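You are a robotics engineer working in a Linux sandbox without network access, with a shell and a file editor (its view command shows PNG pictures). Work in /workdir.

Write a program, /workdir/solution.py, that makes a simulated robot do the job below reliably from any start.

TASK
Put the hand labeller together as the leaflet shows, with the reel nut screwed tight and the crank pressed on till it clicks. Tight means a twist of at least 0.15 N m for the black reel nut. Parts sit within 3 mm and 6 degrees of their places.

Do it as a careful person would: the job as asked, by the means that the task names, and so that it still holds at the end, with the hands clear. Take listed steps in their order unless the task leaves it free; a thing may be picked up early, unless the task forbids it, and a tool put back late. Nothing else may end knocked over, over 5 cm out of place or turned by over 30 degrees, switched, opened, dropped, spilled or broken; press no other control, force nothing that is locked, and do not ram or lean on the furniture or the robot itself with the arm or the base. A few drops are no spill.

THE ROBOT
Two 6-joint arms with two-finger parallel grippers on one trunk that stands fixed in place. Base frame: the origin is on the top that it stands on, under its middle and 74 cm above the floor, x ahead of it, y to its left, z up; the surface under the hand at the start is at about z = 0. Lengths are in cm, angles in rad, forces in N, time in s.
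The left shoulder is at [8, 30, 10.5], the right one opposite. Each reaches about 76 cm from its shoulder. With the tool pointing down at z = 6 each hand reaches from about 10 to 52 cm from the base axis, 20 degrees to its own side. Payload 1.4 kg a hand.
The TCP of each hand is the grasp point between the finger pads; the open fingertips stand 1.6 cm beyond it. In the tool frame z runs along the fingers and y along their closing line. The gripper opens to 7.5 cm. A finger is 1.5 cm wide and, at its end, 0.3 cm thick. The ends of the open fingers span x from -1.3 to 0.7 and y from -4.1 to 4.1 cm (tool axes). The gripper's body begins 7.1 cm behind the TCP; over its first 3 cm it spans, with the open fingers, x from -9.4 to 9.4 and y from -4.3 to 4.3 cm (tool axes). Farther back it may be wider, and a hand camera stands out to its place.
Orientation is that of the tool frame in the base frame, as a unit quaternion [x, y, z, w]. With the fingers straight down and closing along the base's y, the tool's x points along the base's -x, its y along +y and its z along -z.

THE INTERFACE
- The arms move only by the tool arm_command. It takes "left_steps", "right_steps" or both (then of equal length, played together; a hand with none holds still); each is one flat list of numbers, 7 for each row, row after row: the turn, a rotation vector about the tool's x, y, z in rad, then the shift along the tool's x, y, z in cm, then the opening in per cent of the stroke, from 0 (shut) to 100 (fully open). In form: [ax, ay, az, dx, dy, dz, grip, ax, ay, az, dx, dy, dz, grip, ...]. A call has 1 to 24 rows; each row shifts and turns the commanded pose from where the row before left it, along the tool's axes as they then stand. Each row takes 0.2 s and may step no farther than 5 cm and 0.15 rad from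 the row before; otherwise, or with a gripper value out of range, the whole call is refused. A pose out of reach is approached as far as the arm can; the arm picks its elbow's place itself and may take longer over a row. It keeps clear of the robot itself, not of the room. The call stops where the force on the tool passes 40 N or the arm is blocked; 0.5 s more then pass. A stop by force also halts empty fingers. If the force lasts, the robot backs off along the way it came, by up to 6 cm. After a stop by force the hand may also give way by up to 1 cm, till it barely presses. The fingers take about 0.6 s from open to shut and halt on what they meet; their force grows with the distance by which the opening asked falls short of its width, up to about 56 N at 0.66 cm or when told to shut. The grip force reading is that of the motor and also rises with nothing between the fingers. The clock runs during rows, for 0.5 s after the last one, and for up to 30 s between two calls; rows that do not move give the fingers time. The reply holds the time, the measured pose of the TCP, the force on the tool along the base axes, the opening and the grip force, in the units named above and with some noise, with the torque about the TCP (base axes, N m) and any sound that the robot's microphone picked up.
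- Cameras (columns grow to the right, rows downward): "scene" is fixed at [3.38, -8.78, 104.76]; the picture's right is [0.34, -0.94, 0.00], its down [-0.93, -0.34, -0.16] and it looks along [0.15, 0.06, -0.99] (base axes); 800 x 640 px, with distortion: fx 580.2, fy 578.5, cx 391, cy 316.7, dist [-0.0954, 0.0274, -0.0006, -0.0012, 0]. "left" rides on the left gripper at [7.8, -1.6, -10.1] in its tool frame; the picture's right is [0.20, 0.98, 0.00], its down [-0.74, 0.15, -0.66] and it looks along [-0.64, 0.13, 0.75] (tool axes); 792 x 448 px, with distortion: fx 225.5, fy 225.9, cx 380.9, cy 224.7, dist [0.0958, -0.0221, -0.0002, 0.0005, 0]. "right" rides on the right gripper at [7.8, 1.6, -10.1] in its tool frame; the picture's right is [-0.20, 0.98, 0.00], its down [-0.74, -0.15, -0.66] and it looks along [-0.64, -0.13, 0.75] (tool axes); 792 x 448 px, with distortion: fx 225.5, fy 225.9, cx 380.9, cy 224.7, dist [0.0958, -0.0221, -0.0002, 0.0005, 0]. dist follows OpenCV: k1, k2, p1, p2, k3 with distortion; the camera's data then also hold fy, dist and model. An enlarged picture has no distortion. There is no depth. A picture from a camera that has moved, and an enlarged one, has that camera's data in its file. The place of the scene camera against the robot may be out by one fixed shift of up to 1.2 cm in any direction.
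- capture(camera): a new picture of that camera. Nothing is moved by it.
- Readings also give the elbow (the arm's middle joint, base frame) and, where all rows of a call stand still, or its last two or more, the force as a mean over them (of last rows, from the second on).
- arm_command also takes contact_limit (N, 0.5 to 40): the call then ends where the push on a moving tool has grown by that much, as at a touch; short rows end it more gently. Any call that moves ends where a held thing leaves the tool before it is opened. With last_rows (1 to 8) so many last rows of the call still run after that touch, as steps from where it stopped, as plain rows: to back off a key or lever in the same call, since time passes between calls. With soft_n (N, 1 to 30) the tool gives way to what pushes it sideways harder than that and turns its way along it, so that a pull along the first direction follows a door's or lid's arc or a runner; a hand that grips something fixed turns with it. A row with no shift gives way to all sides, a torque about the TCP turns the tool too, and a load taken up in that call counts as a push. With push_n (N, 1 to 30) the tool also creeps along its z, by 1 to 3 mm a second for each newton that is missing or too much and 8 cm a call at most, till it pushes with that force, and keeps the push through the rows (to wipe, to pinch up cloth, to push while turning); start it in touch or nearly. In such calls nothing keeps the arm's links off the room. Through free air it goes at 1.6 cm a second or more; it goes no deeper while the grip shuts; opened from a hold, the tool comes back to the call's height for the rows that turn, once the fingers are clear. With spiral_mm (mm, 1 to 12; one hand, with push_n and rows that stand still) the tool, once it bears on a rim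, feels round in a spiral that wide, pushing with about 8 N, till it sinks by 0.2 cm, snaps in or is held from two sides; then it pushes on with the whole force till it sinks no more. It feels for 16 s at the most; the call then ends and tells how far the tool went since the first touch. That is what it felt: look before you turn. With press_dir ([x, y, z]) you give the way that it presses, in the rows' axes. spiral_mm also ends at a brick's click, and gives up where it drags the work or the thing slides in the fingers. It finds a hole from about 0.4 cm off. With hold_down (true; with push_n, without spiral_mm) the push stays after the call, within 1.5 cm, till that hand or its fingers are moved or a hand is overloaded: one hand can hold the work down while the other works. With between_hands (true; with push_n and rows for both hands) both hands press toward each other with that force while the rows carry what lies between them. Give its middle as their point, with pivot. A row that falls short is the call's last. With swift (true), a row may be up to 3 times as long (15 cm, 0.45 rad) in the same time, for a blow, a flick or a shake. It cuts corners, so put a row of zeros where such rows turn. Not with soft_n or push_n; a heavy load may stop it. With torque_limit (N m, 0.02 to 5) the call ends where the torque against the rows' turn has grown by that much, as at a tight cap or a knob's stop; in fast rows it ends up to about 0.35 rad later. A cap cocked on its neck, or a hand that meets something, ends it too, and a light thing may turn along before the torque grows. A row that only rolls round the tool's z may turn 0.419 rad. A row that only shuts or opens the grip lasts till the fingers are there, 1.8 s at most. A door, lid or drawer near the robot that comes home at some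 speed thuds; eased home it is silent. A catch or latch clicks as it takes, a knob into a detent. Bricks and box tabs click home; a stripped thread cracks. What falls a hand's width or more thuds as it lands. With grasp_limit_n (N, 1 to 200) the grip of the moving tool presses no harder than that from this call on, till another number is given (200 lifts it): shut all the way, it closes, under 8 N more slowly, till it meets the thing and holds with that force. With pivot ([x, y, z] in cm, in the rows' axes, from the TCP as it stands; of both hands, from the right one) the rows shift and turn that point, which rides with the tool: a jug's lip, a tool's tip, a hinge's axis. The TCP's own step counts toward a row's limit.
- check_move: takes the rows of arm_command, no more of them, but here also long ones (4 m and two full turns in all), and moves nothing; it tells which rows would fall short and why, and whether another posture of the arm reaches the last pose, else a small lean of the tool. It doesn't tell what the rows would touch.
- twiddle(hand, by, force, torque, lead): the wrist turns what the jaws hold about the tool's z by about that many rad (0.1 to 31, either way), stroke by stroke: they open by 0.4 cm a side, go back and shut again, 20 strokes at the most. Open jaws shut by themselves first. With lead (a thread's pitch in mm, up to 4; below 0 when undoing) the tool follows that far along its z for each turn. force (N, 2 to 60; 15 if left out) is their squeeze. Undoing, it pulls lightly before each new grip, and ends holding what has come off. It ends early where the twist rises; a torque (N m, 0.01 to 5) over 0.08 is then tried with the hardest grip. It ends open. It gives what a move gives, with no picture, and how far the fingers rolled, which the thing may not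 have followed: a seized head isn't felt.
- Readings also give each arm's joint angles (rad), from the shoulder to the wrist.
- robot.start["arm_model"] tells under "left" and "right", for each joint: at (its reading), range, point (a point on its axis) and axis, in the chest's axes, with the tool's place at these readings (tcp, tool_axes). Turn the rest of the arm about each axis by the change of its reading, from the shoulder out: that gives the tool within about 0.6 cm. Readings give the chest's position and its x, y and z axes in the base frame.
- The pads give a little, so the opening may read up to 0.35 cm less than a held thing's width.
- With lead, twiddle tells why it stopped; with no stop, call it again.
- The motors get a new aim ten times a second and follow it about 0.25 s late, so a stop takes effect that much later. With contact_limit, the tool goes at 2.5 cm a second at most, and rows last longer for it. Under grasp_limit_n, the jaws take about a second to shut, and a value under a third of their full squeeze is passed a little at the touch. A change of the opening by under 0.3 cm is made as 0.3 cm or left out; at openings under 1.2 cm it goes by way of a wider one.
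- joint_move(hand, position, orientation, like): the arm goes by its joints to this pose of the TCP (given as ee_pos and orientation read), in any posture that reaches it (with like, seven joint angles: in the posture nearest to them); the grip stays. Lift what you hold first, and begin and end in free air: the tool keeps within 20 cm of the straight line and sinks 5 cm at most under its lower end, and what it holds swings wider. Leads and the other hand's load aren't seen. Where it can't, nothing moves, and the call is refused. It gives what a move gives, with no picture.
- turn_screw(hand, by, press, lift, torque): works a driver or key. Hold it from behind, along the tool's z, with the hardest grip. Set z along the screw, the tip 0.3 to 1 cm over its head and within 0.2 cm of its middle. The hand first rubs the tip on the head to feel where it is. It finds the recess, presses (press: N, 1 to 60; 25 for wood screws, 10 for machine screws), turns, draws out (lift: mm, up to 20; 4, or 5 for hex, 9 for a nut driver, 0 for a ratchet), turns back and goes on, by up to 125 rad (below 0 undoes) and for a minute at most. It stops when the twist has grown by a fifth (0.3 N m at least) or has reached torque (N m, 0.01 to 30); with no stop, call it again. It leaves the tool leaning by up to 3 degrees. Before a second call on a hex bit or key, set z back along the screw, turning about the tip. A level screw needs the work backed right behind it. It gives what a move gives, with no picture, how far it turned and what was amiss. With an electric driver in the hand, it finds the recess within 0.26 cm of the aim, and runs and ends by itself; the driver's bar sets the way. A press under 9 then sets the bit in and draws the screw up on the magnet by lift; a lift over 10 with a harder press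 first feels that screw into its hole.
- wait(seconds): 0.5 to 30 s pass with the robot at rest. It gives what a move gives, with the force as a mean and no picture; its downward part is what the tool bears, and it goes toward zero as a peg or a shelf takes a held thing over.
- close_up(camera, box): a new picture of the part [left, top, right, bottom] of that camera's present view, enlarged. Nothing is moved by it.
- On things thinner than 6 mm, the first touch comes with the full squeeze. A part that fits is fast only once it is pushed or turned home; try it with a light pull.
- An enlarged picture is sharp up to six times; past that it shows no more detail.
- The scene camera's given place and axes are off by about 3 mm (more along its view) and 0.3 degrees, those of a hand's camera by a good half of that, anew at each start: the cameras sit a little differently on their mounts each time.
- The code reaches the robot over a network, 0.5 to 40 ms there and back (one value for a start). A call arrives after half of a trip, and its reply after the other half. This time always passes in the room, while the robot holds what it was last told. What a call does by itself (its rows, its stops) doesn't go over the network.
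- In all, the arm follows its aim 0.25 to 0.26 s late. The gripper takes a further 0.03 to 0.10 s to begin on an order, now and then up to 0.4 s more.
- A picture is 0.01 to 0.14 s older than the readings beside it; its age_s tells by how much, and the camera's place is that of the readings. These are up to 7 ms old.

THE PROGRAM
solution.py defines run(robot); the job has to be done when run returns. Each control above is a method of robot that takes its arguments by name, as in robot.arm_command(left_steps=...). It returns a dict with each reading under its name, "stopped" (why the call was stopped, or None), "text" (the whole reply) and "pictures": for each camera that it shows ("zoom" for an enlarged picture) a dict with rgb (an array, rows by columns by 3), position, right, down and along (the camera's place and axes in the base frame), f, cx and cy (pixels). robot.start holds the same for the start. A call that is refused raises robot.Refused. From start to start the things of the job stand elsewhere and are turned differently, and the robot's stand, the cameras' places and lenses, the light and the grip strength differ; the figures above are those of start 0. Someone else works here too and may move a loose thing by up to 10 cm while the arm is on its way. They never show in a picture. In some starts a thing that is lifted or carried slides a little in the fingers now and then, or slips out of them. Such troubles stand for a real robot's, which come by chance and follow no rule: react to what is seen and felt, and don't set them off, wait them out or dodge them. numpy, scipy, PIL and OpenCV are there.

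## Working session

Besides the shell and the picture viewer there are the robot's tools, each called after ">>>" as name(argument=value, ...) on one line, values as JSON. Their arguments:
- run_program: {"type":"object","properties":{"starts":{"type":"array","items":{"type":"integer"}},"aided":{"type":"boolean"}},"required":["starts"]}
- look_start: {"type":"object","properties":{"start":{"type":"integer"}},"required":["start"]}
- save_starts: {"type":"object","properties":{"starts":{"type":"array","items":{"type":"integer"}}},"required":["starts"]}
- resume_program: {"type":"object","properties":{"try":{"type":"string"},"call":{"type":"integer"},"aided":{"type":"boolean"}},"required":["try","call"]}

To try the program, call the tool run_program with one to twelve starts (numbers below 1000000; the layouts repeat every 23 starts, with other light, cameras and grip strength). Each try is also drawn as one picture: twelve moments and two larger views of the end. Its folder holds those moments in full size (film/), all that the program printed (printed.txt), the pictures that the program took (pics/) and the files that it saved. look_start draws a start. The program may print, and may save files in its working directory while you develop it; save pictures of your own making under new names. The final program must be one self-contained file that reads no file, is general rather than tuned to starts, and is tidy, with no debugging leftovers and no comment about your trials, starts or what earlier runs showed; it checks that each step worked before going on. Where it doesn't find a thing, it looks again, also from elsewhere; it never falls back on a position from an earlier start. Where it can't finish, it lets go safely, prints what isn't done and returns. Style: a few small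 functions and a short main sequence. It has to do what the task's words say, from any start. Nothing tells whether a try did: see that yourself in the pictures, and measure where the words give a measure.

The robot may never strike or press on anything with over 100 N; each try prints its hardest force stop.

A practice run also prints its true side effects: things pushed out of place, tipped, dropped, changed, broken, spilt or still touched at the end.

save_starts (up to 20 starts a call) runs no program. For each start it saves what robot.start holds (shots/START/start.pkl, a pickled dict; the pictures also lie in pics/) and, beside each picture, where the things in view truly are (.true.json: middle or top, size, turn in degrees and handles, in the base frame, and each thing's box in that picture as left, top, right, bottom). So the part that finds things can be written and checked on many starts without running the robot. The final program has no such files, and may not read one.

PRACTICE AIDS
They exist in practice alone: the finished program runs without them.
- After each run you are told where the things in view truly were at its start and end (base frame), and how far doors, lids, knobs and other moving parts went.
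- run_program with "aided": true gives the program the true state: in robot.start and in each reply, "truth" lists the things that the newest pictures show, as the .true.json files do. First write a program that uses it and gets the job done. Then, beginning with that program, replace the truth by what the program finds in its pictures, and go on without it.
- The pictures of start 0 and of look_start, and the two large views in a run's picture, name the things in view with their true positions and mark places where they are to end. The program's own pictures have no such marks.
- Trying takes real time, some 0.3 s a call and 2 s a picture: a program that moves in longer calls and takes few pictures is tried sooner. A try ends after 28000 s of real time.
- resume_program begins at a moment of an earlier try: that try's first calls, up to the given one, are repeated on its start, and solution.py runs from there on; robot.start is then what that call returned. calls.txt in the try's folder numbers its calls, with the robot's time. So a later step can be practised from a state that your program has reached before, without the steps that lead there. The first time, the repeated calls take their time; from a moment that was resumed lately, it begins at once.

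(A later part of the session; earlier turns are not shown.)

```bash
cd /workdir; cat dev/j_plan.py dev/k_steps.py | grep -v '# DEV'
```

```text
# ---------------------------------------------------------------- choosing how to take and put a part

APPROACH, SPARE_OPENING = 5.0, 1.5


def lifted(tool, height):
    return pose(height * Z) @ tool


class Grasp:
    """A tool pose in a part's frame, with the part's width between the pads."""

    def __init__(self, tool, width, cost):
        self.tool, self.width, self.cost = tool, width, cost


@functools.cache
def grasps_of(kind):
    leans = [0] + [side * lean for lean in (10, 20, 30, 38, 45, 52, 59, 70, 82, 94, 110) for side in (1, -1)]
    grasps = [Grasp(frame @ pointing((0, 0, 0), heading * DEG, lean * DEG) @ pose(-depth * Z), width,
                    2.5 * rank + 3 * (depth - depths[0]) + min(abs(lean) / 30, 1.5))
              for rank, (frame, width, headings, depths) in enumerate(kind.grips)
              for heading, lean, depth in itertools.product(headings, leans, depths)]
    return [g for g in grasps if gaps(carried(g.tool, hand_balls(g.width + 0.4, 1)), [(kind.shape, np.eye(4))]).min() > 0.05]


def pokes(leans):
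    """Tool poses with the shut fingertips on the origin."""
    return [Grasp(pointing((0, 0, 0), heading, lean * DEG) @ pose((-0.5 * np.sign(lean), 0, -1.58)), -SPARE_OPENING,
                  lean / 4 + RANDOM.uniform()) for heading in np.arange(24) * 15 * DEG for lean in leans]


class Stances:
    """What it costs an arm to come straight down on a part at any of its poses, with each grasp.

    The costs begin with what the joints' limits tell. Two checks follow on demand: the room around the hand,
    and, near the robot's body, the robot's own word.
    """

    def __init__(self, arm, poses, grasps, height, bodies, extra=0.0):
        self.arm, self.poses, self.grasps, self.bodies = arm, poses, grasps, bodies
        tools = poses @ np.array([grasp.tool for grasp in grasps])[:, None]
        self.q, margin = arm.model.solve(np.array([lifted(tools, share * height) for share in (0, 0.4, 1)]))
        margin, tilt = margin.min(0), angle_between(tools[..., :3, 2], -Z)
        strain = 0.15 / np.maximum(margin, 0.01) + tilt ** 2 + 0.1 * np.sum(self.q[0, ..., 4:] ** 2, -1)
        self.costs = np.where((margin > 0.03) & (tilt < 62 * DEG), strain + extra, np.inf)
        self.unchecked = np.full(self.costs.shape, 2)

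    def best(self, grasp):
        return self.poses[self.costs[grasp].argmin()]

    def confirm(self, grasp):
        """Whether the cheapest stance with a grasp has its whole cost already; if not, its next check is made."""
        at = grasp, self.costs[grasp].argmin()
        q, width = self.q[::-1, at[0], at[1]], min(self.grasps[grasp].width + SPARE_OPENING, STROKE)
        if self.unchecked[at] == 0:
            return True
        if self.unchecked[at] == 1:
            self.costs[at] += 0 if self.arm.may_take(q) else np.inf
            self.unchecked[at] = 0
            return False
        *room, own = clearances(self.arm, q, self.bodies, width)
        crowding = 2 * np.sum(np.maximum(0.6 - np.array(room), 0) ** 2) + 100 * max(0, 0.08 - min(room)) + 2 * max(0, 1.5 - own)
        self.costs[at] += crowding if min(room) > -0.25 and own > -2.2 else np.inf
        self.unchecked[at] = min(own + 1.4, *room[1:len(Bench.ROOM)]) < 2.9
        return False


def cheapest(*places, limit=np.inf):
    """Cost, arm's index and grasp's index of the cheapest way to serve all places (each: Stances for each arm)."""
    own = np.array([grasp.cost for grasp in places[0][0].grasps])
    while True:
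        totals = own + sum(np.array([stances.costs.min(1) for stances in place]) for place in places)
        arm, grasp = np.unravel_index(totals.argmin(), totals.shape)
        if totals[arm, grasp] >= limit:
            return np.inf, arm, grasp
        if all(place[arm].confirm(grasp) for place in places):
            return totals[arm, grasp], arm, grasp


class Goal:
    """Where a part is to go: on a level surface, or (with the step of the job) on the base."""

    def __init__(self, bench, kind, at=None, step=None):
        self.kind, self.step, self.extra = kind, step, 0.0
        self.poses, self.height = (bench.base @ step.seat if step else at) @ kind.twins, APPROACH - 2
        if step:
            near = [s for s in bench.machine() if norm(s.middle[:2] - step.seat[:2, 3]) < kind.radius + 1]
            self.height = max(s.points[:, 2].max() for s in near + BASE[:1]) + 1.5 - step.seat[2, 3]
        if step and kind is CRANK:
            self.poses, self.extra = self.poses[0] @ SPINS, np.minimum(np.arange(len(SPINS)), 1.0)

    def stances(self, arm, grasps, bodies):
        leans = np.array([[angle_between(grasp.tool[:3, 2], -Z)] for grasp in grasps])
        return Stances(arm, self.poses, grasps, self.height, bodies, self.extra + 60 * leans * (self.kind is NUT and bool(self.step)))


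def free_poses(bench, kind, rests, bodies):
    """Poses in which a part could rest for a while in these ways, clear of everything, the handiest first."""
    spots = np.array([(x, y, 0.0) for x in range(12, 46, 3) for y in range(-42, 43, 3) if x > 20 or abs(y) < 16])
    ring = (kind.radius + 1) * SPINS[::3, :3, 0]
    for spot in spots[np.argsort(norm(spots - (28, 0, 0), axis=1) + RANDOM.uniform(0, 20, len(spots)))]:
        levels = bench.ground(spot + ring)
        spot[2] = levels.max()
        if levels.min() == spot[2] <= BOARD_TOP:
            balls = np.column_stack([spot + np.vstack([ring, 0.4 * ring]) + 1.3 * Z, np.zeros(16)])
            if np.sum(gaps(balls, bodies) < 2.2) <= 2:
                for rest, heading in itertools.product(rests, SPINS[::3]):
                    if heading[0, 0] == 1 or not (kind.round and rest[2, 2] == 1):
                        yield pose(spot) @ heading @ rest


def plan(bench, things, step, shunned):
    """The thing, arm, grasp and goal for the next move, if there is one: to the seat if that goes well, else to a better place."""
    grasps, moves = grasps_of(step.kind), []
    for thing in things:
        rooms = {arm: bench.bodies(arm, thing, parked=True) for arm in bench.arms}
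        takes = [Stances(arm, thing.at @ thing.kind.twins, grasps, APPROACH, bodies) for arm, bodies in rooms.items()]
        for arm, tool in shunned:
            tools = takes[0].poses @ np.array([grasp.tool for grasp in grasps])[:, None]
            takes[bench.arms.index(arm)].costs += 3 * (norm((tools - tool)[..., :3, :] * (3, 3, 3, 1), axis=(2, 3)) < 2)
        seat = Goal(bench, step.kind, step=step)
        puts = [seat.stances(arm, grasps, bodies) for arm, bodies in rooms.items()]
        moves.append((*cheapest(takes, puts), thing, takes, seat))
        limit = min(move[0] for move in moves) - 5
        if limit > 3 and cheapest(takes)[0] < np.inf:
            for at in itertools.islice(free_poses(bench, step.kind, step.kind.rests[:2], bench.bodies(but=thing)), 250):
                halt = Goal(bench, step.kind, at)
                between = [halt.stances(arm, grasps, bodies) for arm, bodies in rooms.items()]
                first = cheapest(takes, between, limit=limit)
                if first[0] < np.inf:
                    rest = min(cheapest(between, puts, limit=limit - first[0])[0], 30 + norm(at[:2, 3] - (28, 0)))
                    if first[0] + rest < limit:
                        limit = first[0] + rest
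                        moves.append((limit + 5, *first[1:], thing, takes, halt))
    cost, arm, grasp, thing, takes, goal = min(moves, key=lambda move: move[0])
    if cost == np.inf:
        return None
    thing.at = takes[arm].best(grasp)
    return thing, bench.arms[arm], grasps[grasp], goal


# ---------------------------------------------------------------- taking a part and putting it on

def sight_load(arm, view):
    """See how the held part sits between the fingers."""
    kind, tool = arm.held.kind, view.tool
    axes, lever = np.kron(np.eye(2), tool[:3, :3]), Z - arm.first_hold[:3, 3]
    plain, free = (track([view], kind, tool @ arm.first_hold, axes @ spread(turn, shift, lever) @ axes.T)
                   for turn, shift in (((0.01, 0.015, 0.015), (0.05, 0.03, 0.08)), ((0.04, 0.2, 0.1), (0.4, 0.04, 0.4))))
    found = likelier(plain, free)
    arm.hold = inv(tool) @ found.at
    if found is free:
        arm.first_hold = arm.hold


def sight_on_pin(bench, arm, thing, at, askew=False):
    """Fit a part that sits on a pin, at a height that isn't known well; with askew it may also sit askew."""
    kind = thing.kind
    view = look_at(arm, kind, at, 2).behind([(bench.machine(but=thing), bench.base, 0.05)])
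    found = track([view], kind, at, spread((0.03, 0.03, 0.1), (0.08, 0.08, 0.5)))
    if askew:
        free = track([view], kind, at, spread(0.25, 0.4, at[:3, :3] @ kind.middle))
        found = likelier(found, free)
    return found


def hover(bench, arm, tool, width):
    """Bring the hand, open for this width, to above a pose."""
    park(bench, bench.other(arm))
    arm.opening = min(width + SPARE_OPENING, STROKE)
    travel(bench, arm, arm.model.solve(lifted(tool, APPROACH))[0])


def take(bench, arm, thing, grasp):
    """Grip a loose part, guided by the hand's camera, and lift it; False if it turns out to lie otherwise than planned."""
    hover(bench, arm, thing.at @ grasp.tool, grasp.width)
    guess, views = thing.at, []
    for height, closeness in ((APPROACH, 2.0), (2.2, 0.2), (0, 0.1)):
        arm.settle(lifted(thing.at @ grasp.tool, height), closeness)
        views.append(look_at(arm, thing.kind, thing.at))
        if not measure(bench, views, thing, guess, thing.kind.rests * (height == APPROACH)):
            bench.strike_off(thing)
            raise Trouble(f"the {thing.kind.name} isn't where it was")
        room = clearances(arm, arm.model.solve(thing.at @ grasp.tool)[0], bench.bodies(but=thing))[:-1].min()
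        if norm(gap(guess @ grasp.tool, thing.at @ grasp.tool) * (4, 4, 4, 1, 1, 0.5)) > 1.2 or room < -0.3:
            return False
    arm.settle(thing.at @ grasp.tool, 0.15)
    by_edges = thing.kind is PLATE and grasp.width > 1 and abs(thing.at[2, 2]) < 0.8
    if by_edges and lower(arm, lifted(arm.tool, -0.8), 6) > 0.2:
        arm.press(2)  # the fingertips have to reach as far past the thin edges as they can
    arm.grip(0, grasp_limit_n=15 if grasp.width > 4 and thing.kind.round else 55 if grasp.width < 0.5 else 35)
    shift = gap(inv(grasp.tool), inv(arm.tool) @ thing.at)
    if not 0.75 * grasp.width - 0.08 < arm.width < grasp.width + 0.2:
        bench.strike_off(thing)
        raise Trouble(f"the {thing.kind.name} isn't between the fingers as it should be")
    bench.loose.remove(thing)
    arm.held, arm.held_width, arm.misses = thing, arm.width, 0
    arm.hold = arm.first_hold = nudge(inv(grasp.tool), shift * (0, 1, 0, 1, 0, 1))
    rise(arm, APPROACH)
    sight_load(arm, look_at(arm, thing.kind, arm.tool @ arm.hold))
    return True


def let_go(arm):
    """Open the fingers and take them straight up."""
    arm.held = None
    arm.grip(arm.width + SPARE_OPENING + 0.1)
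    rise(arm, APPROACH)


def lower(arm, goal, limit=8):
    """Go down to a pose for as long as that gains something; gives the height that is left."""
    before, left = np.inf, gap(goal, arm.tool)[5]
    while left > 0.1 and before - left > 0.15:
        stopped = arm.glide(lifted(goal, -0.2), 0.5, contact_limit=limit)
        before, left = left, gap(goal, arm.tool)[5]
        if left > 0.1 and not stopped:
            rise(arm, left)  # the command has run ahead of the soft arm by this much
    return left


def carrying_stances(bench, arm, goal):
    """The stances for putting the held part at a goal; None if there is none."""
    stances = goal.stances(arm, [Grasp(inv(arm.hold), arm.width, 0)], bench.bodies(arm))
    return stances if cheapest([stances])[0] < np.inf else None


def bring(bench, arm, goal):
    """Carry the held part to above its goal; gives the pose that it is to have there."""
    stances = carrying_stances(bench, arm, goal)
    if not stances:
        raise Trouble(f"the {goal.kind.name} can't be put there as it is held")
    travel(bench, arm, arm.model.solve(lifted(stances.best(0) @ inv(arm.hold), goal.height))[0])
    return stances.best(0)


def set_aside(bench, arm, goal=None):
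    """Put the held part down at a goal, or else on any free spot: so that it rests or, failing that, to tip over."""
    thing, kind = arm.held, arm.held.kind
    tipping = sorted(kind.rests + kind.tumbles, key=lambda rest: (rest @ kind.twins @ inv(arm.hold))[:, 2, 2].min())
    goals = (Goal(bench, kind, at) for rests in (kind.rests[:2], [lifted(rest, 1) for rest in tipping[:3]])
             for at in itertools.islice(free_poses(bench, kind, rests, bench.bodies()), 300))
    goal = next((g for g in itertools.chain([goal], goals) if g and carrying_stances(bench, arm, g)), None)
    if not goal:
        return False
    at = bring(bench, arm, goal)
    air = place(at, kind.points)[:, 2].min() - bench.ground(at[:3, 3])
    sight_load(arm, look_at(arm, kind, arm.tool @ arm.hold))
    arm.settle(lifted(at @ inv(arm.hold), 0.6), 0.2)
    thing.at, thing.doubtful = lifted(at, -air), air > 0.5
    lower(arm, thing.at @ inv(arm.hold), 6)
    let_go(arm)
    bench.loose.append(thing)
    return True


def aim(bench, arm, seat):
    """Look at the base and the held part; gives the tool's pose for the part to be at seat (in the base's frame)."""
    kind = arm.held.kind
    near = np.vstack([around(place(at, kind.middle), kind.radius + 0.5) for at in (arm.tool @ arm.hold, bench.base @ seat)])
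    views = [arm.look(place(bench.base, BASE[0].points * 1.1)), arm.look(near)]
    sight_load(arm, views[1])
    base = bench.sight_base(arm, views)
    return arm.tool @ base @ seat @ inv(arm.hold)


def corner_first(arm, home, slot, depth):
    """Dip a corner of the held plate into its slot, probing from side to side, and right it at the slot's end."""
    def tool(corner, along, across, height, tilt=18):
        return corner @ pose((along, across, depth + height), tilt * DEG * Y) @ inv(corner) @ home

    def ease(corner):
        tilted = tool(corner, 0, 0, 0)
        return min(arm.model.solve(tilted)[1], 0.08) - 0.01 * tilted[2, 2]

    corner = max(slot @ SPINS[::12] @ pose(1.5 * X), key=ease)
    for across in 0.06 * np.array([0, 1, -1, 2, -2, 3, -3, 0, 4, -4]):
        arm.settle(tool(corner, -0.6, across, 0.25), 0.12)
        if lower(arm, tool(corner, -0.6, across, -0.6), 6) < 0.25:
            across = (inv(corner) @ arm.tool @ inv(home) @ corner)[1, 3]
            way = [tool(corner, along, across, height, tilt)
                   for along, height, tilt in ((0.1, -0.5, 15), (0.4, -0.35, 10), (0.4, -0.3, 3), (0.35, -0.4, 0), (0, -0.55, 0))]
            arm.follow(arm.model.solve(np.array(way))[0], 0.25)
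            return True
    return False


def insert(bench, arm, goal):
    """Put the held part on its seat, aiming anew and a little wider each time that it catches, and see that it sits."""
    thing, depth = arm.held, goal.step.travel
    seat = inv(bench.base) @ bring(bench, arm, goal)
    home = aim(bench, arm, seat)
    for attempt in range(9):
        arm.settle(lifted(home, depth + 0.5), 0.15)
        short = -0.13 * home[:3, 2] * (1, 1, 0)  # a leaning hand slides forward as it presses
        home = pose(short + 0.022 * attempt * spin(Z, 2.4 * attempt)[:3, 0]) @ aim(bench, arm, seat)
        if thing.kind is not PLATE:
            arm.settle(lifted(home, depth + 0.3), 0.06)
        elif not corner_first(arm, home, home @ arm.hold @ inv(seat) @ goal.step.seat, depth):
            continue
        if lower(arm, home) < max(depth - 1.5, 0.3):
            break
    else:
        raise Trouble(f"the {thing.kind.name} doesn't go on")
    let_go(arm)
    for arm in itertools.chain([arm], stations(bench, place(bench.base @ seat, thing.kind.middle), 2)):
        found = sight_on_pin(bench, arm, thing, bench.base @ seat, askew=True)
        sits = abs(gap(bench.base @ seat, found.at)[5]) < 0.25 and angle_between(found.at[:3, 2], seat[:3, 2]) < 6 * DEG
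        if sits and found.score > 0.55:
            break
    if found.score < 0.35 or not sits:
        bench.loose += [Thing(thing.kind, found.at)] if found.score > 0.35 else []
        raise Trouble(f"the {thing.kind.name} doesn't sit on its place")
    bench.fitted.append(Thing(thing.kind, seat))


def shove(bench, thing):
    """Push a part that can't be taken where it lies a little way toward more room."""
    points, others = place(thing.at, thing.kind.filling), bench.bodies(but=thing)
    balls, ways, grasps = np.pad(points + 0.3 * Z, ((0, 0), (0, 1))), SPINS[:, :3, 0], pokes((0, 15, 30, 45))
    room = np.array([[gaps(balls + np.r_[far * way, 0], others) for far in range(4)] for way in ways])
    blocked = (room < np.minimum(room[:, :1], 0) - 0.15).any((1, 2))
    costs = np.sum((3 - room[:, -1]) ** 2, 1) + 100 * blocked + 2 * ways @ unit(thing.middle - 28 * X)
    for way in ways[np.argsort(costs + RANDOM.uniform(0, 6, len(ways)))]:
        start = thing.middle + (((points - thing.middle) @ way).min() - 1.3) * way
        start[2] = max(points[:, 2].min(), bench.ground(thing.middle)) + 0.15
        ends = [[Stances(arm, pose(at)[None], grasps, APPROACH, bench.bodies(arm, but, parked=True)) for arm in bench.arms]
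                for at, but in ((start, None), (start + 3.5 * way, thing))]
        cost, index, poke = cheapest(*ends, limit=40)
        if cost < np.inf:
            arm, poke = bench.arms[index], grasps[poke]
            hover(bench, arm, pose(start) @ poke.tool, poke.width)
            if lower(arm, pose(start) @ poke.tool, 6) < 0.6:
                arm.glide(pose(3.5 * way) @ arm.tool, 0.5, contact_limit=12)
                thing.at = pose(2.5 * way) @ thing.at
            thing.doubtful = True
            return rise(arm, APPROACH)
    raise Trouble(f"the {thing.kind.name} can't be taken where it lies")


def fetch(bench, step, shunned):
    """Take a step's part, or bring it to lie so that it can be taken better; grasps that were tried are shunned."""
    move = plan(bench, locate(bench, step.kind), step, shunned)
    if not move:
        for thing in bench.known(step.kind):
            thing.doubtful = True
        move = plan(bench, locate(bench, step.kind), step, shunned)
    if not move:
        return shove(bench, bench.known(step.kind)[0])
    thing, arm, grasp, goal = move
    shunned.append((arm, thing.at @ grasp.tool))
    if not take(bench, arm, thing, grasp):
        shunned.pop()
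    elif not goal.step:
        set_aside(bench, arm, goal)


def put_on(bench, step, shunned):
    """Fetch a step's part, regripping it where that is needed, and put it on its seat."""
    for _ in range(8):
        arm, seat = next((arm for arm in bench.arms if arm.held), None), Goal(bench, step.kind, step=step)
        if not arm:
            fetch(bench, step, shunned)
        elif arm.misses < 2 and carrying_stances(bench, arm, seat) or not set_aside(bench, arm):
            arm.misses += 1
            return insert(bench, arm, seat)
    raise Trouble(f"the {step.kind.name} can't be brought to its place")
```

```bash
cd /workdir; cat dev/l_finish.py dev/m_main.py dev/h_travel.py | grep -v '# DEV'
```

```text
# ---------------------------------------------------------------- screwing the nut tight, pressing the crank on

PITCH, TWIST = 0.125, 0.4


def widest_turn(bench, kind, at, angles, starts):
    """Arm, grasp, and first and last angle of the longest run of angles through which a part can be turned about its z."""
    grasps = [grasp for grasp in grasps_of(kind) if grasp.tool[2, 2] < -0.8]
    bodies, runs = bench.bodies(but=bench.fitted[-1]), []
    for arm in bench.arms:
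        stances = Stances(arm, at @ spin(Z, angles), grasps, APPROACH, bodies)
        for (index, grasp), start in itertools.product(enumerate(grasps), starts):
            costs = stances.costs[index, start:start + 14]
            count = int(np.cumprod(costs < 4).sum())
            if count:
                cost = 8 * angle_between(grasp.tool[:3, 2], -Z) + grasp.cost / 4 + costs[:count].mean() - count
                runs.append((cost, arm, grasp, angles[start], angles[start + count - 1], stances.q[0, index, start:start + count]))
    for _, arm, grasp, first, last, q in sorted(runs, key=lambda run: run[0]):
        if first != last and clearances(arm, q, bodies, grasp.width + SPARE_OPENING).min() > 0.08:
            return arm, grasp, first, last
    raise Trouble(f"the {kind.name} can't be turned")


def sweep(arm, angle, axis, sink=0.0, **options):
    """Turn the tool about the upright line through a point, going down by sink."""
    shares = np.linspace(0, 1, 25)[1:]
    tools = pose(axis - np.outer(shares, sink * Z), np.outer(shares, angle * Z)) @ pose(-axis) @ arm.tool
    return arm.follow(arm.model.solve(tools)[0], **options)


def close_in(bench, arm, at, grasp, heights):
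    """Come down to a grasp on the part fitted last, looking at it from these heights above that; gives its pose."""
    thing = bench.fitted[-1]
    for height in heights:
        arm.settle(lifted(at @ grasp.tool, height), 0.3)
        found = sight_on_pin(bench, arm, thing, at)
        if found.score < 0.33:
            raise Trouble(f"the {thing.kind.name} isn't where it was")
        at = found.at @ spin(unit(np.cross(found.at[2, :3], Z)), -angle_between(found.at[2, :3], Z))
    arm.settle(at @ grasp.tool, 0.12)
    return at


def hold_fast(arm, grasp, force):
    arm.grip(0, grasp_limit_n=force)
    if abs(arm.width - grasp.width) > 0.4:
        raise Trouble("the part isn't between the fingers as it should be")


def tighten(bench):
    """Screw the nut down, stroke by stroke, until two strokes running are stopped by its twist."""
    nut = bench.fitted[-1]
    arm, grasp, first, last = widest_turn(bench, NUT, bench.base @ nut.at, -np.arange(38) * 15 * DEG, range(24))
    at, sink, stops = bench.base @ nut.at @ spin(Z, first), PITCH * (first - last) / (2 * np.pi), 0
    hover(bench, arm, at @ grasp.tool, grasp.width)
    for stroke in range(int(60 / (first - last + 0.1))):
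        at = close_in(bench, arm, at, grasp, [0] if stroke else [APPROACH, 0])
        hold_fast(arm, grasp, 42)
        nut.at[2, 3], start = at[2, 3] - BASE_FOOT, arm.tool
        stopped = sweep(arm, last - first, at[:3, 3], sink + 0.05, torque_limit=TWIST)
        turned = (0.5 - turn_of(arm.tool @ inv(start))[2]) % (2 * np.pi) - 0.5
        stops = stops + 1 if "torque" in (stopped or "") and (turned < 0.4 or not stops) else 0
        arm.grip(grasp.width + SPARE_OPENING)
        if stops == 2:
            break
        sweep(arm, turned, at[:3, 3])
    rise(arm, APPROACH)
    if stops < 2 or nut.at[2, 3] > NUT_SEAT[2, 3] + 0.25:
        raise Trouble("the black nut doesn't get tight on the cover")
    nut.at = NUT_SEAT


def press_crank(bench):
    """Press on the crank, right over the shaft, with the shut fingertips until it clicks."""
    at = bench.base @ bench.fitted[-1].at
    grasps = [Grasp(lifted(poke.tool, 2.3), 0, poke.cost) for poke in pokes((0, 5, 10, 15, 20, 30))]
    cost, index, poke = cheapest([Stances(arm, at[None], grasps, APPROACH, bench.bodies()) for arm in bench.arms])
    if cost == np.inf:
        raise Trouble("the crank can't be pressed")
    arm, poke = bench.arms[index], grasps[poke]
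    hover(bench, arm, at @ poke.tool, 0)
    close_in(bench, arm, at, poke, [APPROACH, 1])
    arm.grip(0)
    arm.heard = ""
    for force in (10, 22, 30):
        arm.press(force)
        if "snap" in arm.heard:
            break
    rise(arm, APPROACH)
    if "snap" not in arm.heard:
        raise Trouble("the crank doesn't click")
    bench.fitted[-1].at[2, 3] = CRANK_SEAT[2, 3]


def turn_crank(bench):
    """Turn the crank until it points as the leaflet shows."""
    crank = bench.fitted[-1]
    for _ in range(5):
        at, left = bench.base @ crank.at, turn_of(CRANK_SEAT @ inv(crank.at))[2]
        if abs(left) < 3 * DEG:
            return
        arm, grasp, _, reached = widest_turn(bench, CRANK, at, np.linspace(0, left, 2 + int(abs(left) / (15 * DEG))), [0])
        wanted = at @ spin(Z, reached)
        hover(bench, arm, at @ grasp.tool, grasp.width)
        at = close_in(bench, arm, at, grasp, [APPROACH, 0])
        hold_fast(arm, grasp, 15)
        sweep(arm, turn_of(wanted @ inv(at))[2], at[:3, 3])
        crank.at = crank.at @ spin(Z, reached)
        let_go(arm)
        found = sight_on_pin(bench, arm, crank, wanted)
        crank.at = crank.at @ spin(Z, turn_of(found.at @ inv(wanted))[2])
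    raise Trouble("the crank doesn't stay as it is turned")


# ---------------------------------------------------------------- the job

def get_ready(bench):
    """Find the board and the base, and learn the arms' errors."""
    for _ in clear_views(bench, 3):
        with contextlib.suppress(Trouble):
            board = bench.find_board()
            bench.find_base()
            bench.board = board
            break
    else:
        raise Trouble("the labeller isn't to be seen")
    calibrate(bench)


def clear_hands(bench):
    """Take each hand up from the work, letting go of what it doesn't carry, and out of the way."""
    for arm in bench.arms:
        arm.grip(0 if arm.held else max(arm.opening, arm.width + SPARE_OPENING * (arm.opening == 0)))
        rise(arm, 12 - arm.tool[2, 3])
    next(clear_views(bench, 1))


def persist(bench, action, tries):
    """Do a step; after a trouble, clear the hands, see how things stand now and try again."""
    for attempt in range(tries):
        try:
            if attempt and bench.board is not None:
                clear_hands(bench)
                bench.find_base()
                update(bench)
            return action(bench)
        except (Trouble, bench.robot.Refused) as trouble:
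            print("Trouble:", trouble)
    raise Trouble("it went wrong too often")


def put_away(bench):
    """Put down whatever is still held, and clear the hands."""
    for arm in bench.arms:
        if arm.held and not set_aside(bench, arm):
            lower(arm, lifted(arm.tool, -arm.tool[2, 3]), 8)
            let_go(arm)
    clear_hands(bench)


def leaflet():
    """The steps of the job, each as words and an action."""
    yield "find the labeller", get_ready
    for step in JOB:
        yield f"fit the {step.kind.name}", functools.partial(put_on, step=step, shunned=[])
        if step.kind is NUT:
            yield "screw the nut tight", tighten
    yield "press the crank on", press_crank
    yield "turn the crank as the leaflet shows", turn_crank


def run(robot):
    bench, steps = Bench(robot), list(leaflet())
    try:
        while steps:
            persist(bench, steps[0][1], 10)
            steps.pop(0)
    except Trouble:
        print("Not done:", "; ".join(words for words, _ in steps))
    with contextlib.suppress(Trouble):
        persist(bench, put_away, 3)


# ---------------------------------------------------------------- getting about

def clearances(arm, q, bodies, width=None, load=None):
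    """The least distance of the arm, at these joint angles, from each solid of bodies and from its own upper arm."""
    upper, fore, hand = arm.balls(np.atleast_2d(q), width, load)
    rough = hand[:, (hand[0, :, 3] > 1) | (np.arange(hand.shape[1]) % 8 == 0), None]
    own = norm(rough[..., :3] - upper[:, None, :, :3], axis=-1) - rough[..., 3] - upper[:, None, :, 3]
    return np.r_[gaps(np.concatenate([fore, hand], 1), bodies), min(own.min() - 1.2, 3.0)]


def load_of(kind, hold):
    """Balls that fill a held part, in the tool's frame."""
    points = np.vstack([s.middle + share * (s.points[::1 + len(s.points) // 16] - s.middle)
                        for s in kind.shape if not s.inner for share in ((1, 1, 1), (0.4, 0.4, 1))])
    return np.column_stack([place(hold, points), np.full(len(points), 0.2)])


def raised(arm, q, height):
    """Joint angles with the tool at least this high, straight above its place as far as the joints allow."""
    tool = arm.model.tool(q)
    if tool[2, 3] >= height:
        return q
    tool[2, 3] = height
    return np.clip(arm.model.solve(tool)[0], np.minimum(q, LOWEST + (0.1, 0.1, 0.55, 0.1, 0.1, 0.1)), np.maximum(q, HIGHEST - 0.1))


def rise(arm, height):
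    """Take the hand straight up by this much."""
    q, start = arm.q, arm.tool[2, 3]
    arm.follow([raised(arm, q, start + share * height) for share in (0.25, 0.5, 0.75, 1)], 1.5)


def travel(bench, arm, goal):
    """Take the arm to these joint angles by a way that is high and clear."""
    bodies, start = bench.bodies(arm), arm.q
    load = load_of(arm.held.kind, arm.hold) if arm.held else None
    ends = clearances(arm, np.array([start, goal]), bodies, load=load)
    needed = np.minimum(2.0, ends - 0.25 * np.abs(ends) - 0.1)
    for attempt in range(80):
        height = (10, 13, 17, 23)[attempt % 4]
        way = [start, raised(arm, start, height), raised(arm, goal, height), goal]
        if attempt >= 4:
            way.insert(2, np.clip((way[1] + way[2]) / 2 + RANDOM.normal(0, 0.2 + attempt / 150, 6), LOWEST + 0.3, HIGHEST - 0.3))
        legs = (np.linspace(a, b, 3 + int(10 * np.abs(a - b).max())) for a, b in zip(way, way[1:]))
        if all(arm.model.solve(arm.model.tool(leg))[1].min() > -0.05
               and (clearances(arm, leg, bodies, load=load) > needed).all() for leg in legs):
            if arm.follow(way[1:]):
                raise Trouble("the arm was stopped on its way")
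            return
    raise Trouble("there is no clear way for the arm")


def park(bench, arm, choice=0):
    """Take the arm out of the other's way."""
    if np.abs(arm.q - arm.parkings()[choice]).max() > 0.15:
        travel(bench, arm, arm.parkings()[choice])


def clear_views(bench, count):
    """Park the arms in so many ways, each showing the scene camera most of what it has seen least; pauses after each."""
    points = np.array([(x, y, 1.5) for x in range(8, 53, 2) for y in range(-46, 47, 2) if x > 20 or abs(y) < 22])
    eye, wanted = bench.camera[:3, 3], 1.0 + 3 * (norm(points - 31 * X, axis=1) < 18)
    for _ in range(count):
        for arm in bench.arms:
            balls = np.concatenate(arm.balls(arm.parkings()), 1)[:, :, None]
            hidden = (norm(np.cross(balls[..., :3] - eye, unit(points - eye)), axis=-1) < balls[..., 3]).any(1)
            choice = np.argmin(hidden @ wanted / wanted.sum() + 0.01 * (np.arange(len(hidden)) > 0))
            park(bench, arm, choice)
            wanted *= 1 + 30 * hidden[choice]
        yield


def viewpoints(bench, arm, target, count):
    """Joint angles, each unlike the ones before, at which the hand's camera sees a point clear of the fingers."""
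    q = RANDOM.uniform((-1.7, -0.6, 0.6, -0.2, -0.6, -1.5), (1.7, 1.3, 2.8, 1.35, 0.6, 1.5), (30000, 6))
    tools, eye = arm.model.tool(q), arm.mount[:3, 3]
    local = place(inv(tools), target[None])[:, 0]
    off_axis, distance = angle_between(local - eye, X - eye), norm(local - eye, axis=1)
    steep = angle_between(place(tools, eye[None])[:, 0] - target, Z) < 0.9
    covered = np.any([solid.hides(local, eye, 1.5) for solid in finger_shape(STROKE)], 0)
    usable = (tools[:, 2, 3] > 12) & (tools[:, 2, 2] < -0.75) & steep & ~covered & (off_axis < 0.7)
    q = q[usable][np.argsort((off_axis + distance / 25)[usable])[:40]]
    bodies, apart = bench.bodies(arm), np.linspace(9, 8, len(q))
    while count and apart.max(initial=0) > 0:
        best = apart.argmax()
        apart[best] = 0
        if clearances(arm, q[best], bodies).min() > 2.5:
            apart, count = np.minimum(apart, norm(q - q[best], axis=1)), count - 1
            yield q[best]


def stations(bench, point, count):
    """Take the nearer hand to so many places from which it sees a point; gives its arm at each."""
    arm = bench.arms[int(point[1] < 0)]
    park(bench, bench.other(arm))
    arm.opening = STROKE
    for q in viewpoints(bench, arm, point, count):
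        travel(bench, arm, q)
        yield arm


def calibrate(bench):
    """Learn each arm's errors from views of the base, and bring the scene camera into line with the arms."""
    first = bench.base
    for arm in bench.arms:
        arm.find_mount()
        seen = 0
        for q in viewpoints(bench, arm, bench.base[:3, 3], 8):
            travel(bench, arm, q)
            try:
                bench.sight_base(arm, [arm.look(place(bench.base, BASE[0].points * 1.2))])
                seen += 1
            except Trouble:
                continue
            if seen == 4:
                break
        park(bench, arm)
    shift = bench.base @ inv(first)
    bench.camera, bench.board = shift @ bench.camera, shift @ bench.board
```

```bash
cd /workdir; cat dev/f_arm.py dev/g_bench.py | grep -v '# DEV'
```

```text
# ---------------------------------------------------------------- moving an arm

class Trouble(Exception):
    """A step went otherwise than planned."""


class Kinematics:
    """An arm's true kinematics for a set of errors.

    These are the offsets of its six joints, the give of four of them per N m, the tilt of its foot,
    the TCP's shift at the home pose, the tool's turn and shift on the last link, and the play of the first joint.
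    """

    USUAL = np.r_[np.zeros(6), np.array([0.04, 0.08, 0.5, 1.1, 0, -1]) * DEG, np.zeros(9), 0.15 * DEG]
    DOUBT = np.r_[np.array([0.5, 0.6, 0.7, 2.4, 2.0, 2.2, 0.02, 0.04, 0.2, 0.4, 0.4, 0.3]) * DEG, 0.2, 0.2, 0.2,
                  np.full(3, 0.15 * DEG), 0.08, 0.08, 0.1, 0.05 * DEG]
    HOME = np.array([0, 0.45, 1.45, 1.25, 0, 0])

    def __init__(self, hand, errors):
        self.hand, self.errors = hand, errors
        self.foot, self.tip = pose(turn=(*errors[10:12], 0)), pose(errors[18:21], errors[15:18])
        self.play = errors[21] * np.eye(6)[0]
        self.foot[:3, 3] = (link_poses(hand, self.HOME)[-1] - self.tool(self.joints(self.HOME, 0)))[:3, 3] + errors[12:15]

    def offsets(self, q):
        return self.errors[:6] + (self.errors[6:10] * weight_torques(self.hand, q)) @ np.eye(4, 6, 1)

    def frames(self, q):
        frames = [self.foot @ link for link in link_poses(self.hand, q)]
        return frames[:-1] + [frames[-1] @ self.tip]

    def tool(self, q):
        return self.frames(q)[-1]

    def joints(self, motors, slack):
        """The true joint angles; slack (-1 to 1) tells against which side of its play the first motor lies."""
        return motors + self.offsets(motors) - slack * self.play

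    def motors(self, q, slack):
        return q - self.offsets(q - self.offsets(q)) + np.multiply.outer(slack, self.play)

    def solve(self, tools):
        return joints_for(self.hand, inv(self.foot) @ tools @ inv(self.tip), self.errors[:6])


def slack_along(angles, slack, play):
    """The slack of a joint with this much play at each of a row of angles."""
    return np.array(list(itertools.accumulate(np.diff(angles), lambda s, d: np.clip(s + d / play, -1, 1), initial=slack)))


class Arm:
    """One arm, moved and seen in true poses: its readings are corrected by the errors learnt so far."""

    def __init__(self, robot, hand):
        self.robot, self.hand, self.model = robot, hand, Kinematics(hand, Kinematics.USUAL)
        self.opening, self.held, self.hold, self.first_hold, self.held_width = STROKE, None, None, None, 0.0
        self.slack, self.heard, self.misses = 0.0, "", 0
        self.take(robot.start)
        self.mount = self.given_mount = inv(link_poses(hand, self.motors)[-1]) @ camera_pose(robot.start["pictures"][hand])

    def take(self, reply):
        turn = Rotation.from_quat(reply[self.hand + "_orientation"]).as_rotvec()
        self.motors = joints_for(self.hand, pose(reply[self.hand + "_ee_pos"], turn))[0]
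        self.width = reply[self.hand + "_width"]
        self.heard += "".join(line for line in reply["text"].splitlines() if line.startswith("heard"))
        return reply

    @property
    def q(self):
        return self.model.joints(self.motors, self.slack)

    @property
    def tool(self):
        return self.model.tool(self.q)

    def balls(self, q, width=None, load=None):
        """Balls that fill the upper arm, the forearm, and the hand with its load (balls in the tool's frame)."""
        frames = self.model.frames(q)
        hand = hand_balls(max(self.width, self.opening) if width is None else width, SIDE[self.hand])
        return (*arm_balls(frames), carried(frames[-1], hand if load is None else np.vstack([hand, load])))

    def parkings(self):
        """Joint angles with the arm folded away over its shoulder, the usual ones first; a load stays low."""
        if self.held:
            ways = [(swing, -0.1, 1.8, 1.3) for swing in (0.1, -0.4, 0.4)]
        else:
            ways = [(swing, *fold) for fold in ((-0.7, 1.7, 0.2), (-1.35, 2.75, 0)) for swing in (0.1, -0.6, 0.6)]
            ways += [(swing, 0.3, 1.4, 1.15) for swing in (0.2, -0.4)]
        return np.pad(ways, ((0, 0), (0, 2))) * (SIDE[self.hand], 1, 1, 1, 1, 1)

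    def steps(self, motors, longest=(0.149, 4.9)):
        """The rows that take the motors from where they are through these angles."""
        tools = link_poses(self.hand, np.vstack([self.motors, motors]))[-1]
        steps = inv(tools[:-1]) @ tools[1:]
        rows = np.hstack([turn_of(steps), steps[:, :3, 3]])
        rows /= np.maximum((norm(rows.reshape(-1, 2, 3), axis=2) / longest).max(1), 1)[:, None]
        rows = np.column_stack([rows, np.full(len(rows), 100 * self.opening / STROKE)])
        return {self.hand + "_steps": rows.round(5).ravel().tolist()}

    def may_take(self, q):
        """Whether the robot would let the arm go through these joint angles, close to its body as they are."""
        motors = self.model.motors(q, 0)
        motors = np.vstack([np.linspace(self.motors, motors[0], 13)[1:-1], motors])
        short = re.search(r"short: row ([\d, ]+)", self.robot.check_move(**self.steps(motors, np.inf))["text"])
        return not short or int(short[1].split(",")[-1]) <= len(motors) - len(q)

    def drive(self, motors, **options):
        """One call that takes the motors from where they are through these angles, a row for each."""
        swings = np.vstack([self.motors, motors])[:, 0]
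        reply = self.take(self.robot.arm_command(**self.steps(motors), **options))
        swings[1:] += self.motors[0] - swings[-1]
        self.slack = slack_along(swings if np.ptp(swings) > 2 * DEG else swings[[0, -1]], self.slack, 0.15 * DEG)[-1]
        if self.held and self.width < 0.6 * self.held_width:
            name, self.held = self.held.kind.name, None
            raise Trouble(f"the {name} slipped out of the fingers")
        return reply["stopped"]

    def follow(self, way, stride=3.5, **options):
        """Move through joint angles, easing in and out; tells why it stopped on the way, if it did."""
        way = np.vstack([self.q, way])
        way = np.vstack([np.linspace(a, b, 40, endpoint=False) for a, b in zip(way, way[1:])] + [way[-1]])
        motors = self.model.motors(way, slack_along(way[:, 0], self.slack, 0.04 * DEG))
        tools = link_poses(self.hand, motors)[-1]
        steps = inv(tools[:-1]) @ tools[1:]
        effort = np.maximum(norm(steps[:, :3, 3], axis=1) / stride, norm(turn_of(steps), axis=1) / 0.13)
        effort = np.cumsum(np.r_[0, effort + 1e-9])
        calls = np.linspace(0, effort[-1], 2 + int(effort[-1] / 20))
        for first, last in zip(calls, calls[1:]):
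            count = np.arange(int(min(3 * (last - first) + 1, last - first + 3)))
            pace = np.cumsum(np.minimum(np.minimum(count + 1, count[::-1] + 1), 3))
            marks = first + (last - first) * pace / pace[-1]
            stopped = self.drive(np.column_stack([np.interp(marks, effort, joint) for joint in motors.T]), **options)
            if stopped:
                return stopped
        return None

    def glide(self, goal, stride=1.5, **options):
        """Move the tool straight to a pose."""
        start = self.tool
        path, margin = self.model.solve(np.array([nudge(start, share * gap(start, goal)) for share in np.linspace(0.2, 1, 5)]))
        if margin.min() < -0.03:
            raise Trouble("the arm can't get there")
        return self.follow(path, stride, **options)

    def settle(self, goal, within_cm=0.15, **options):
        """Glide to a pose, and again while the arm comes to rest beside it."""
        for _ in range(7):
            miss = gap(self.tool, goal)
            if norm(miss * (5, 5, 5, 1, 1, 0.5)) < within_cm:
                return
            if self.glide(goal, **options):
                raise Trouble("the hand met something")
        if norm(gap(self.tool, goal)[3:]) > within_cm + 0.3:
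            raise Trouble("the arm doesn't get there")

    def press(self, force):
        """Creep straight down until the tool pushes with this force, and ease off again."""
        below = self.model.motors(self.model.solve(pose(-Z) @ self.tool)[0], self.slack)
        down = (inv(link_poses(self.hand, self.motors)[-1]) @ link_poses(self.hand, below)[-1])[:3, 3]
        return self.drive([self.motors] * 6, push_n=force, press_dir=unit(down).round(4).tolist())

    def grip(self, opening, **options):
        self.opening = min(opening, STROKE)
        self.drive(self.motors, **options)

    def look(self, points=None):
        """A view by the hand's camera, enlarged about these points."""
        picture = enlarge(self.robot, self.hand, self.tool @ self.mount, points)
        self.motors = joints_for(self.hand, camera_pose(picture) @ inv(self.given_mount))[0]
        view = View(picture, self.tool @ self.mount, [(finger_shape(self.width), self.tool, 0.12)])
        view.tool = self.tool
        return view

    def find_mount(self):
        """Measure where the camera sits on the hand, by the fingers in its pictures."""
        shifts = []
        for opening in (2.0, 5.0):
            self.grip(opening)
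            view = self.look(place(self.tool, around(-0.5 * Z, np.array([1.5, opening / 2 + 0.5, 2.2]))))
            view.camera, view.screens = self.given_mount, []
            cov = spread(0.002, 0.15, self.given_mount[:3, 3])
            shifts.append(best_fit([view], finger_shape(self.width), ONLY, cov, (0.4, 0.2, 0.1, 0.07), jitters=8))
        weights = [inv(found.cov) for found in shifts]
        mean = np.linalg.solve(sum(weights), sum(w @ gap(np.eye(4), found.at) for w, found in zip(weights, shifts)))
        self.mount = inv(nudge(np.eye(4), mean)) @ self.given_mount


# ---------------------------------------------------------------- what is where

class Thing:
    """A part at a pose; a doubtful one has to be seen from near by before it is taken."""

    def __init__(self, kind, at, doubtful=False):
        self.kind, self.at, self.doubtful = kind, at, doubtful

    @property
    def middle(self):
        return place(self.at, self.kind.middle)


def hull_of(balls):
    corners = np.array(list(itertools.product((-0.75, 0.75), repeat=3)))
    return Solid((balls[:, None, :3] + balls[:, None, 3:] * np.vstack([corners[[0, 3, 5, 6]], around(0, 1.1)])).reshape(-1, 3))


class Bench:
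    """The arms, the board, the base with the parts fitted so far (in its frame), and the loose parts."""

    BASE_DOUBT = np.array([0.015, 1.0, 1.0])
    ROOM = [box((-60, 120), (-120, 120), (-5, 0)), *STAND]

    def __init__(self, robot):
        self.robot, self.arms = robot, [Arm(robot, hand) for hand in HANDS]
        self.camera = camera_pose(robot.start["pictures"]["scene"])
        self.board = self.furniture = self.base = self.first_survey = None
        self.loose, self.fitted, self.mistaken = [], [], []
        self.cov = np.diag(np.r_[self.BASE_DOUBT, Kinematics.DOUBT, Kinematics.DOUBT] ** 2)

    def other(self, arm):
        return self.arms[arm is self.arms[0]]

    def missing(self, kind):
        """How many parts of a kind are neither fitted, held nor known to lie somewhere."""
        things = self.loose + self.fitted + [arm.held for arm in self.arms if arm.held]
        return sum(step.kind is kind for step in JOB) - sum(thing.kind is kind for thing in things)

    def known(self, kind):
        return [thing for thing in self.loose if thing.kind is kind]

    def failures(self, kind, point):
        """How often a part of this kind has turned out not to be at a point."""
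        return sum(thing.kind is kind and norm(thing.middle - point) < 1.5 for thing in self.mistaken)

    def strike_off(self, thing):
        self.loose.remove(thing)
        self.mistaken.append(thing)

    def machine(self, but=None):
        return BASE + [solid for thing in self.fitted if thing is not but for solid in moved(thing.kind.shape, thing.at)]

    def bodies(self, arm=None, but=None, parked=False):
        """All that an arm must keep clear of, with the other arm where it is or where it parks."""
        bodies = [(self.ROOM, np.eye(4))] + [(thing.kind.shape, thing.at) for thing in self.loose if thing is not but]
        if self.board is not None:
            bodies += [(self.furniture, self.board), (self.machine(but), self.base)]
        if arm:
            other = self.other(arm)
            bulk = other.balls(other.parkings()[0] if parked else other.q)
            bodies.append(([hull_of(balls + (0, 0, 0, 1.2 * parked)) for balls in bulk], np.eye(4)))
        return bodies

    def ground(self, points, inset=0.0):
        """The height of the level surface under points."""
        on_board = BOARD_TOP * within(self.board, points, 33 - inset, 15 - inset)
        return np.maximum(on_board, (BASE_FOOT + BASE_TOP) * within(self.base, points, 13 - inset, 7.5 - inset))

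    def sunk(self, kind, at, but=None):
        """The share of a part at a pose that would lie well inside the ground or other things."""
        points = place(at, kind.filling)
        inside = points[:, 2] < self.ground(points, 0.4) - 0.3
        for shape, where in self.bodies(but=but):
            local, middle = place(inv(where), points), place(inv(where) @ at, kind.middle)
            for solid in (s for s in shape if not s.inner and s.distance(middle) < kind.radius):
                inside |= solid.distance(local) < -0.3
        return inside.mean()

    def supported(self, view, kind, at):
        """A part's pose, moved along the line of sight to the lowest place where it doesn't sink into anything."""
        ray = (view.camera[:3, 3] - at[:3, 3]) / (view.camera[2, 3] - at[2, 3])
        heights = np.arange(-0.3, 8, 0.2) - place(at, kind.points)[:, 2].min()
        return next((pose((h + 0.3) * ray) @ at for h in heights if not self.sunk(kind, pose(h * ray) @ at)), at)

    def look(self, points=None):
        return View(enlarge(self.robot, "scene", self.camera, points), self.camera)

    def chart(self, view):
        return Map(view, np.vstack([balls + (0, 0, 0, margin) for arm in self.arms
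                                    for balls, margin in zip(arm.balls(arm.q), (-0.6, 0.3, 0.5))]))

    def survey(self):
        """The scene camera's map of the table, compared with its first."""
        chart = self.chart(self.look()).balanced(self.board, self.base)
        self.first_survey = self.first_survey or chart
        chart.compare(self.first_survey)
        return chart

    def find_board(self):
        """Find the board and the leaflet behind it, and level the scene camera by the board."""
        view = self.look()
        guess = self.chart(view).slab((1, 0, -1), 33, 15, np.arange(-120, -59, 2.5) * DEG, 0)
        found = best_fit([view], BOARD, [guess], spread((0.01, 0.01, 0.03), 1), (2, 1, 0.6, 0.4), jitters=6)
        if found.score < 0.3:
            raise Trouble("the board isn't to be seen")
        guesses = found.at @ pose([(x, 27.3, 0) for x in (-4, 0, 4)])
        leaflet = best_fit([view], LEAFLET, guesses, spread((0.003, 0.003, 0.03), (0.5, 2, 0.05)), (2, 1, 0.6, 0.4), jitters=4)
        self.furniture = BOARD + SURROUNDINGS + moved(LEAFLET, inv(found.at) @ leaflet.at)
        self.camera = levelled(found.at, 0) @ inv(found.at) @ self.camera
        return levelled(found.at, 0)

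    def find_base(self):
        """Find the base, either way round, with the scene camera."""
        guess = self.chart(self.look()).slab((-0.5, 1, -0.5), 13, 7.5, np.arange(0, 180, 5) * DEG, BASE_FOOT)
        view = self.look(place(guess, BASE[0].points * 1.1))
        found = best_fit([view], self.machine(), guess @ SPINS[::12], spread((0.003, 0.003, 0.05), (1, 1, 0.02)), (1.5, 0.7, 0.4, 0.2), jitters=4)
        if found.score < 0.3:
            raise Trouble("the base isn't to be seen")
        self.base = levelled(found.at, BASE_FOOT)
        self.cov[:3], self.cov[:, :3] = 0, 0
        self.cov[:3, :3] = np.diag(self.BASE_DOUBT ** 2)

    def believe(self, step):
        """The base's pose and the arms' kinematics after a step in all that self.cov covers."""
        return (nudge(self.base, np.r_[0, 0, step[:3], 0]),
                [Kinematics(arm.hand, arm.model.errors + part) for arm, part in zip(self.arms, np.split(step[3:], 2))])

    def sight_base(self, arm, views):
        """Fit the base in views from the hand's present pose, learn from it, and give the base's pose in the tool's frame."""
        tool = arm.tool
        self.cov[:3, :3] += np.diag([0.001, 0.02, 0.02]) ** 2

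        def expected(step):
            base, models = self.believe(step)
            model = models[self.arms.index(arm)]
            return tool @ inv(model.tool(model.joints(arm.motors, arm.slack))) @ base

        step, noise = np.zeros(len(self.cov)), spread(0.15 * DEG, 0.05, tool[:3, 3] - self.base[:3, 3])
        slope = np.column_stack([gap(self.base, expected(d)) / 1e-4 for d in 1e-4 * np.eye(len(step))])
        doubt = slope @ self.cov @ slope.T + noise
        reach = np.clip(1.5 * np.trace(doubt[3:, 3:]) ** 0.5, 0.5, 3.5)
        hiding = [(thing.kind.shape, thing.at, 0.4) for thing in self.loose]
        hiding += [(arm.held.kind.shape, tool @ arm.hold, 0.15)] if arm.held else []
        shown = [view.behind(hiding) for view in views]
        for boldness in (1, 3):
            found = best_fit(shown, self.machine(), [self.base], 4 * boldness * doubt, np.geomspace(reach, 0.1, 5),
                             jitters=int(8 * boldness * reach))
            if found.score > 0.55:
                break
        miss = gap(self.base, found.at)
        surprise = miss @ inv(doubt + found.cov) @ miss
        if found.score < 0.45 or found.seen < 60:
            raise Trouble("the base isn't where it was")
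        if surprise > 40:
            self.cov[:3, :3] += np.diag(miss[2:5] ** 2)
            noise *= 4
        gain = self.cov @ slope.T @ inv(slope @ self.cov @ slope.T + noise + found.cov)
        for _ in range(3):
            step = gain @ (gap(expected(step), found.at) + slope @ step)
        self.cov -= gain @ slope @ self.cov
        self.base, (self.arms[0].model, self.arms[1].model) = self.believe(step)
        return inv(tool) @ found.at
```

```bash
cd /workdir; python3 dev/summ.py 041 | cut -c200-1200; cat /tmp/l.sh; bash /tmp/l.sh 041_start39 72 256 'spot|base|load' 170 | head -70
```

```text
9 cover 1.0l l10...D.77 | 233 nut 2.1l l0F..D.59.66 11s.63S.67S | 358 spool 1.1r l10...D.79 | 387 drum 1.7r l0...D.83 | 412 crank 7.6r l52...D.69.60.64PP.72.61.68
 roll 1.4l l10...D.78 | 243 cover 1.3l l10...D.73 | 272 nut 9.4l l20 HALT..d | 288 nut 2.1l l0...D.59.67 15s.55S.56S | 439 spool 1.9r l30...d.76 | 461 drum 2.2r l0...D.79 | 512 crank 17.8r l94 HALT..d | 585 crank 17.3l l82 HALT..d | 606 crank 7.3l l59...DeD.65.66.58PP.60.56.57.50.58.53
..DD.78 | 179 hub 1.5l l20...d.73 | 207 roll 1.6l l20...dD.79 | 231 cover 1.6r l20...d.73 | 259 nut 9.5l l20 HALTF.D | 278 nut 1.9r l0...D.64.69 16s.69S.68S | 426 spool 1.4r l10...D.82 | 449 drum 2.4r l20...D.80 | 505 crank 17.5r l110 HALT..D | 522 crank 7.4l l59...DeD.68.69.68PP.61.57.59
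9 cover 1.1l l0...D.75 | 240 nut 1.4l l0F..D.58.60 11s.64S.57S | 368 spool 1.6r l20...D.83 | 395 drum 2.4r l20...dd.dd.d.82 | 437 crank 8.5r l59...D.70.57.63PP.66.67.68
..D.71 | 403 roll 1.3l l10...dd.D.75 | 435 cover 1.2l l10...D.75 | 457 nut 1.6l l0...d.63.67 12s.57S.61S | 593 spool 1.9r l30...DeD.77 | 621 drum 2.2r l0...D.81 | 653 crank 8.4r l59F..D.70.62.57PP.71.57.72
bel roll slipped out of the fingers] | 239 roll 1.2l l10...d.77 | 265 cover 1.1l l10...D.70 | 292 nut 2.0l l0...d.57.57 11s.62S.60S.61S.60S | 437 spool 1.8r l20...D.79 | 467 drum 2.4l l20...d.76 | 534 crank 17.8r l94 HALT..d | 643 crank 17.4r l94 HALT..d | 659 crank 7.6l l45 | 664 crank 9.2l l52.F.DeDe.dd.Ded.DeDed.DeDe.dd.DeDe.61.61.60PP.51.61.61.63.49.62
#!/bin/bash
# l.sh RUN from to [exclude]
awk -v a=$2 -v b=$3 '{n=substr($1,2)+0} n>=a && n<=b' /workdir/runs/$1/log.txt | grep -v "${4:-travel\|mount}" | sed 's/stopped in row \([0-9]*\).*tool got/STOP\1/; s/  */ /g; s/\[ /[/g; s/ \]/]/g; s/-0\. /0 /g; s/0\. /0 /g; s/ r[0-9]*\]/]/' | cut -c1-${5:-190}
[72 t81] plan white roller cost 1.1 right lean 10 grip 1.8 seat tilt 10
[72 t81] travel right 0 [1.4 0.22 1.75 1. 0.01 0.08]
[74 t111] measure white roller flat 0.81 free 0.80 seen 96 sunk 0.00 [10.4 2.55 1.5] free-flat [0 0 0 0 -0.01 0.01] 
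[74 t111] measure white roller flat 0.78 free 0.79 seen 91 sunk 0.00 [10.4 2.55 1.49] free-flat [0 0 0 0 0 0.] 
[76 t114] measure white roller flat 0.72 free 0.71 seen 111 sunk 0.00 [10.38 2.56 1.47] free-flat [0 0 0 0 0 0.] 
[82 t118] measure white roller flat 0.78 free 0.77 seen 122 sunk 0.00 [10.44 2.61 1.48] free-flat [0 0 0 0 0 0.] 
[84 t121] gripped 1.68 29.9 [0 0 0 -0.14 0.05 -0.04]
[86 t122] load plain 0.67 free 0.74 seen 65 w 1.68 plain [0 0 0 0.06 0.05 0.03] free [0 0 0 0.09 0.07 -0.01] 
[86 t122] travel right 1 [0.91 0.3 1.59 1.1 -0.03 -0.13]
[89 t125] load plain 0.74 free 0.74 seen 45 w 1.68 plain [0 0 0 0.01 0 -0.01] free [0 0 0 0.01 0 -0.01] 
[89 t125] sight right score 0.69 seen 856 reach 0.5 chi 4 [-0.02 0.1 0.04] [-0.1 0 -0.2]
[93 t128] load plain 0.74 free 0.74 seen 55 w 1.68 plain [0 0 0 0.01 0 -0.01] free [0 0 0 0.01 0 -0.01] 
[93 t128] sight right score 0.70 seen 822 reach 0.5 chi 4 [-0.11 -0.02 0.07] [0 0 0.1]
[100 t135] down 8 False [0 -0.01 0 -0.04 -0.08 -0.01] [0.7, -0.9, 0.9]
[103 t138] on pin white roller 0.82 [0 0 0 -0.05 0.04 0.14] 
[103 t138] askew 0.82 merit 28.6 28.0 length 49 [0 0 0 -0.05 0.04 0.14]
[256 t138] plan white roller cost 12.2 left lean 82 grip 1.8 HALT [13.4 12. 0.9] [69.3 -69.3 -69.3] tilt 9
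[256 t138] travel right 0 [-0.1 -0.7 1.7 0.2 0 0.]
```

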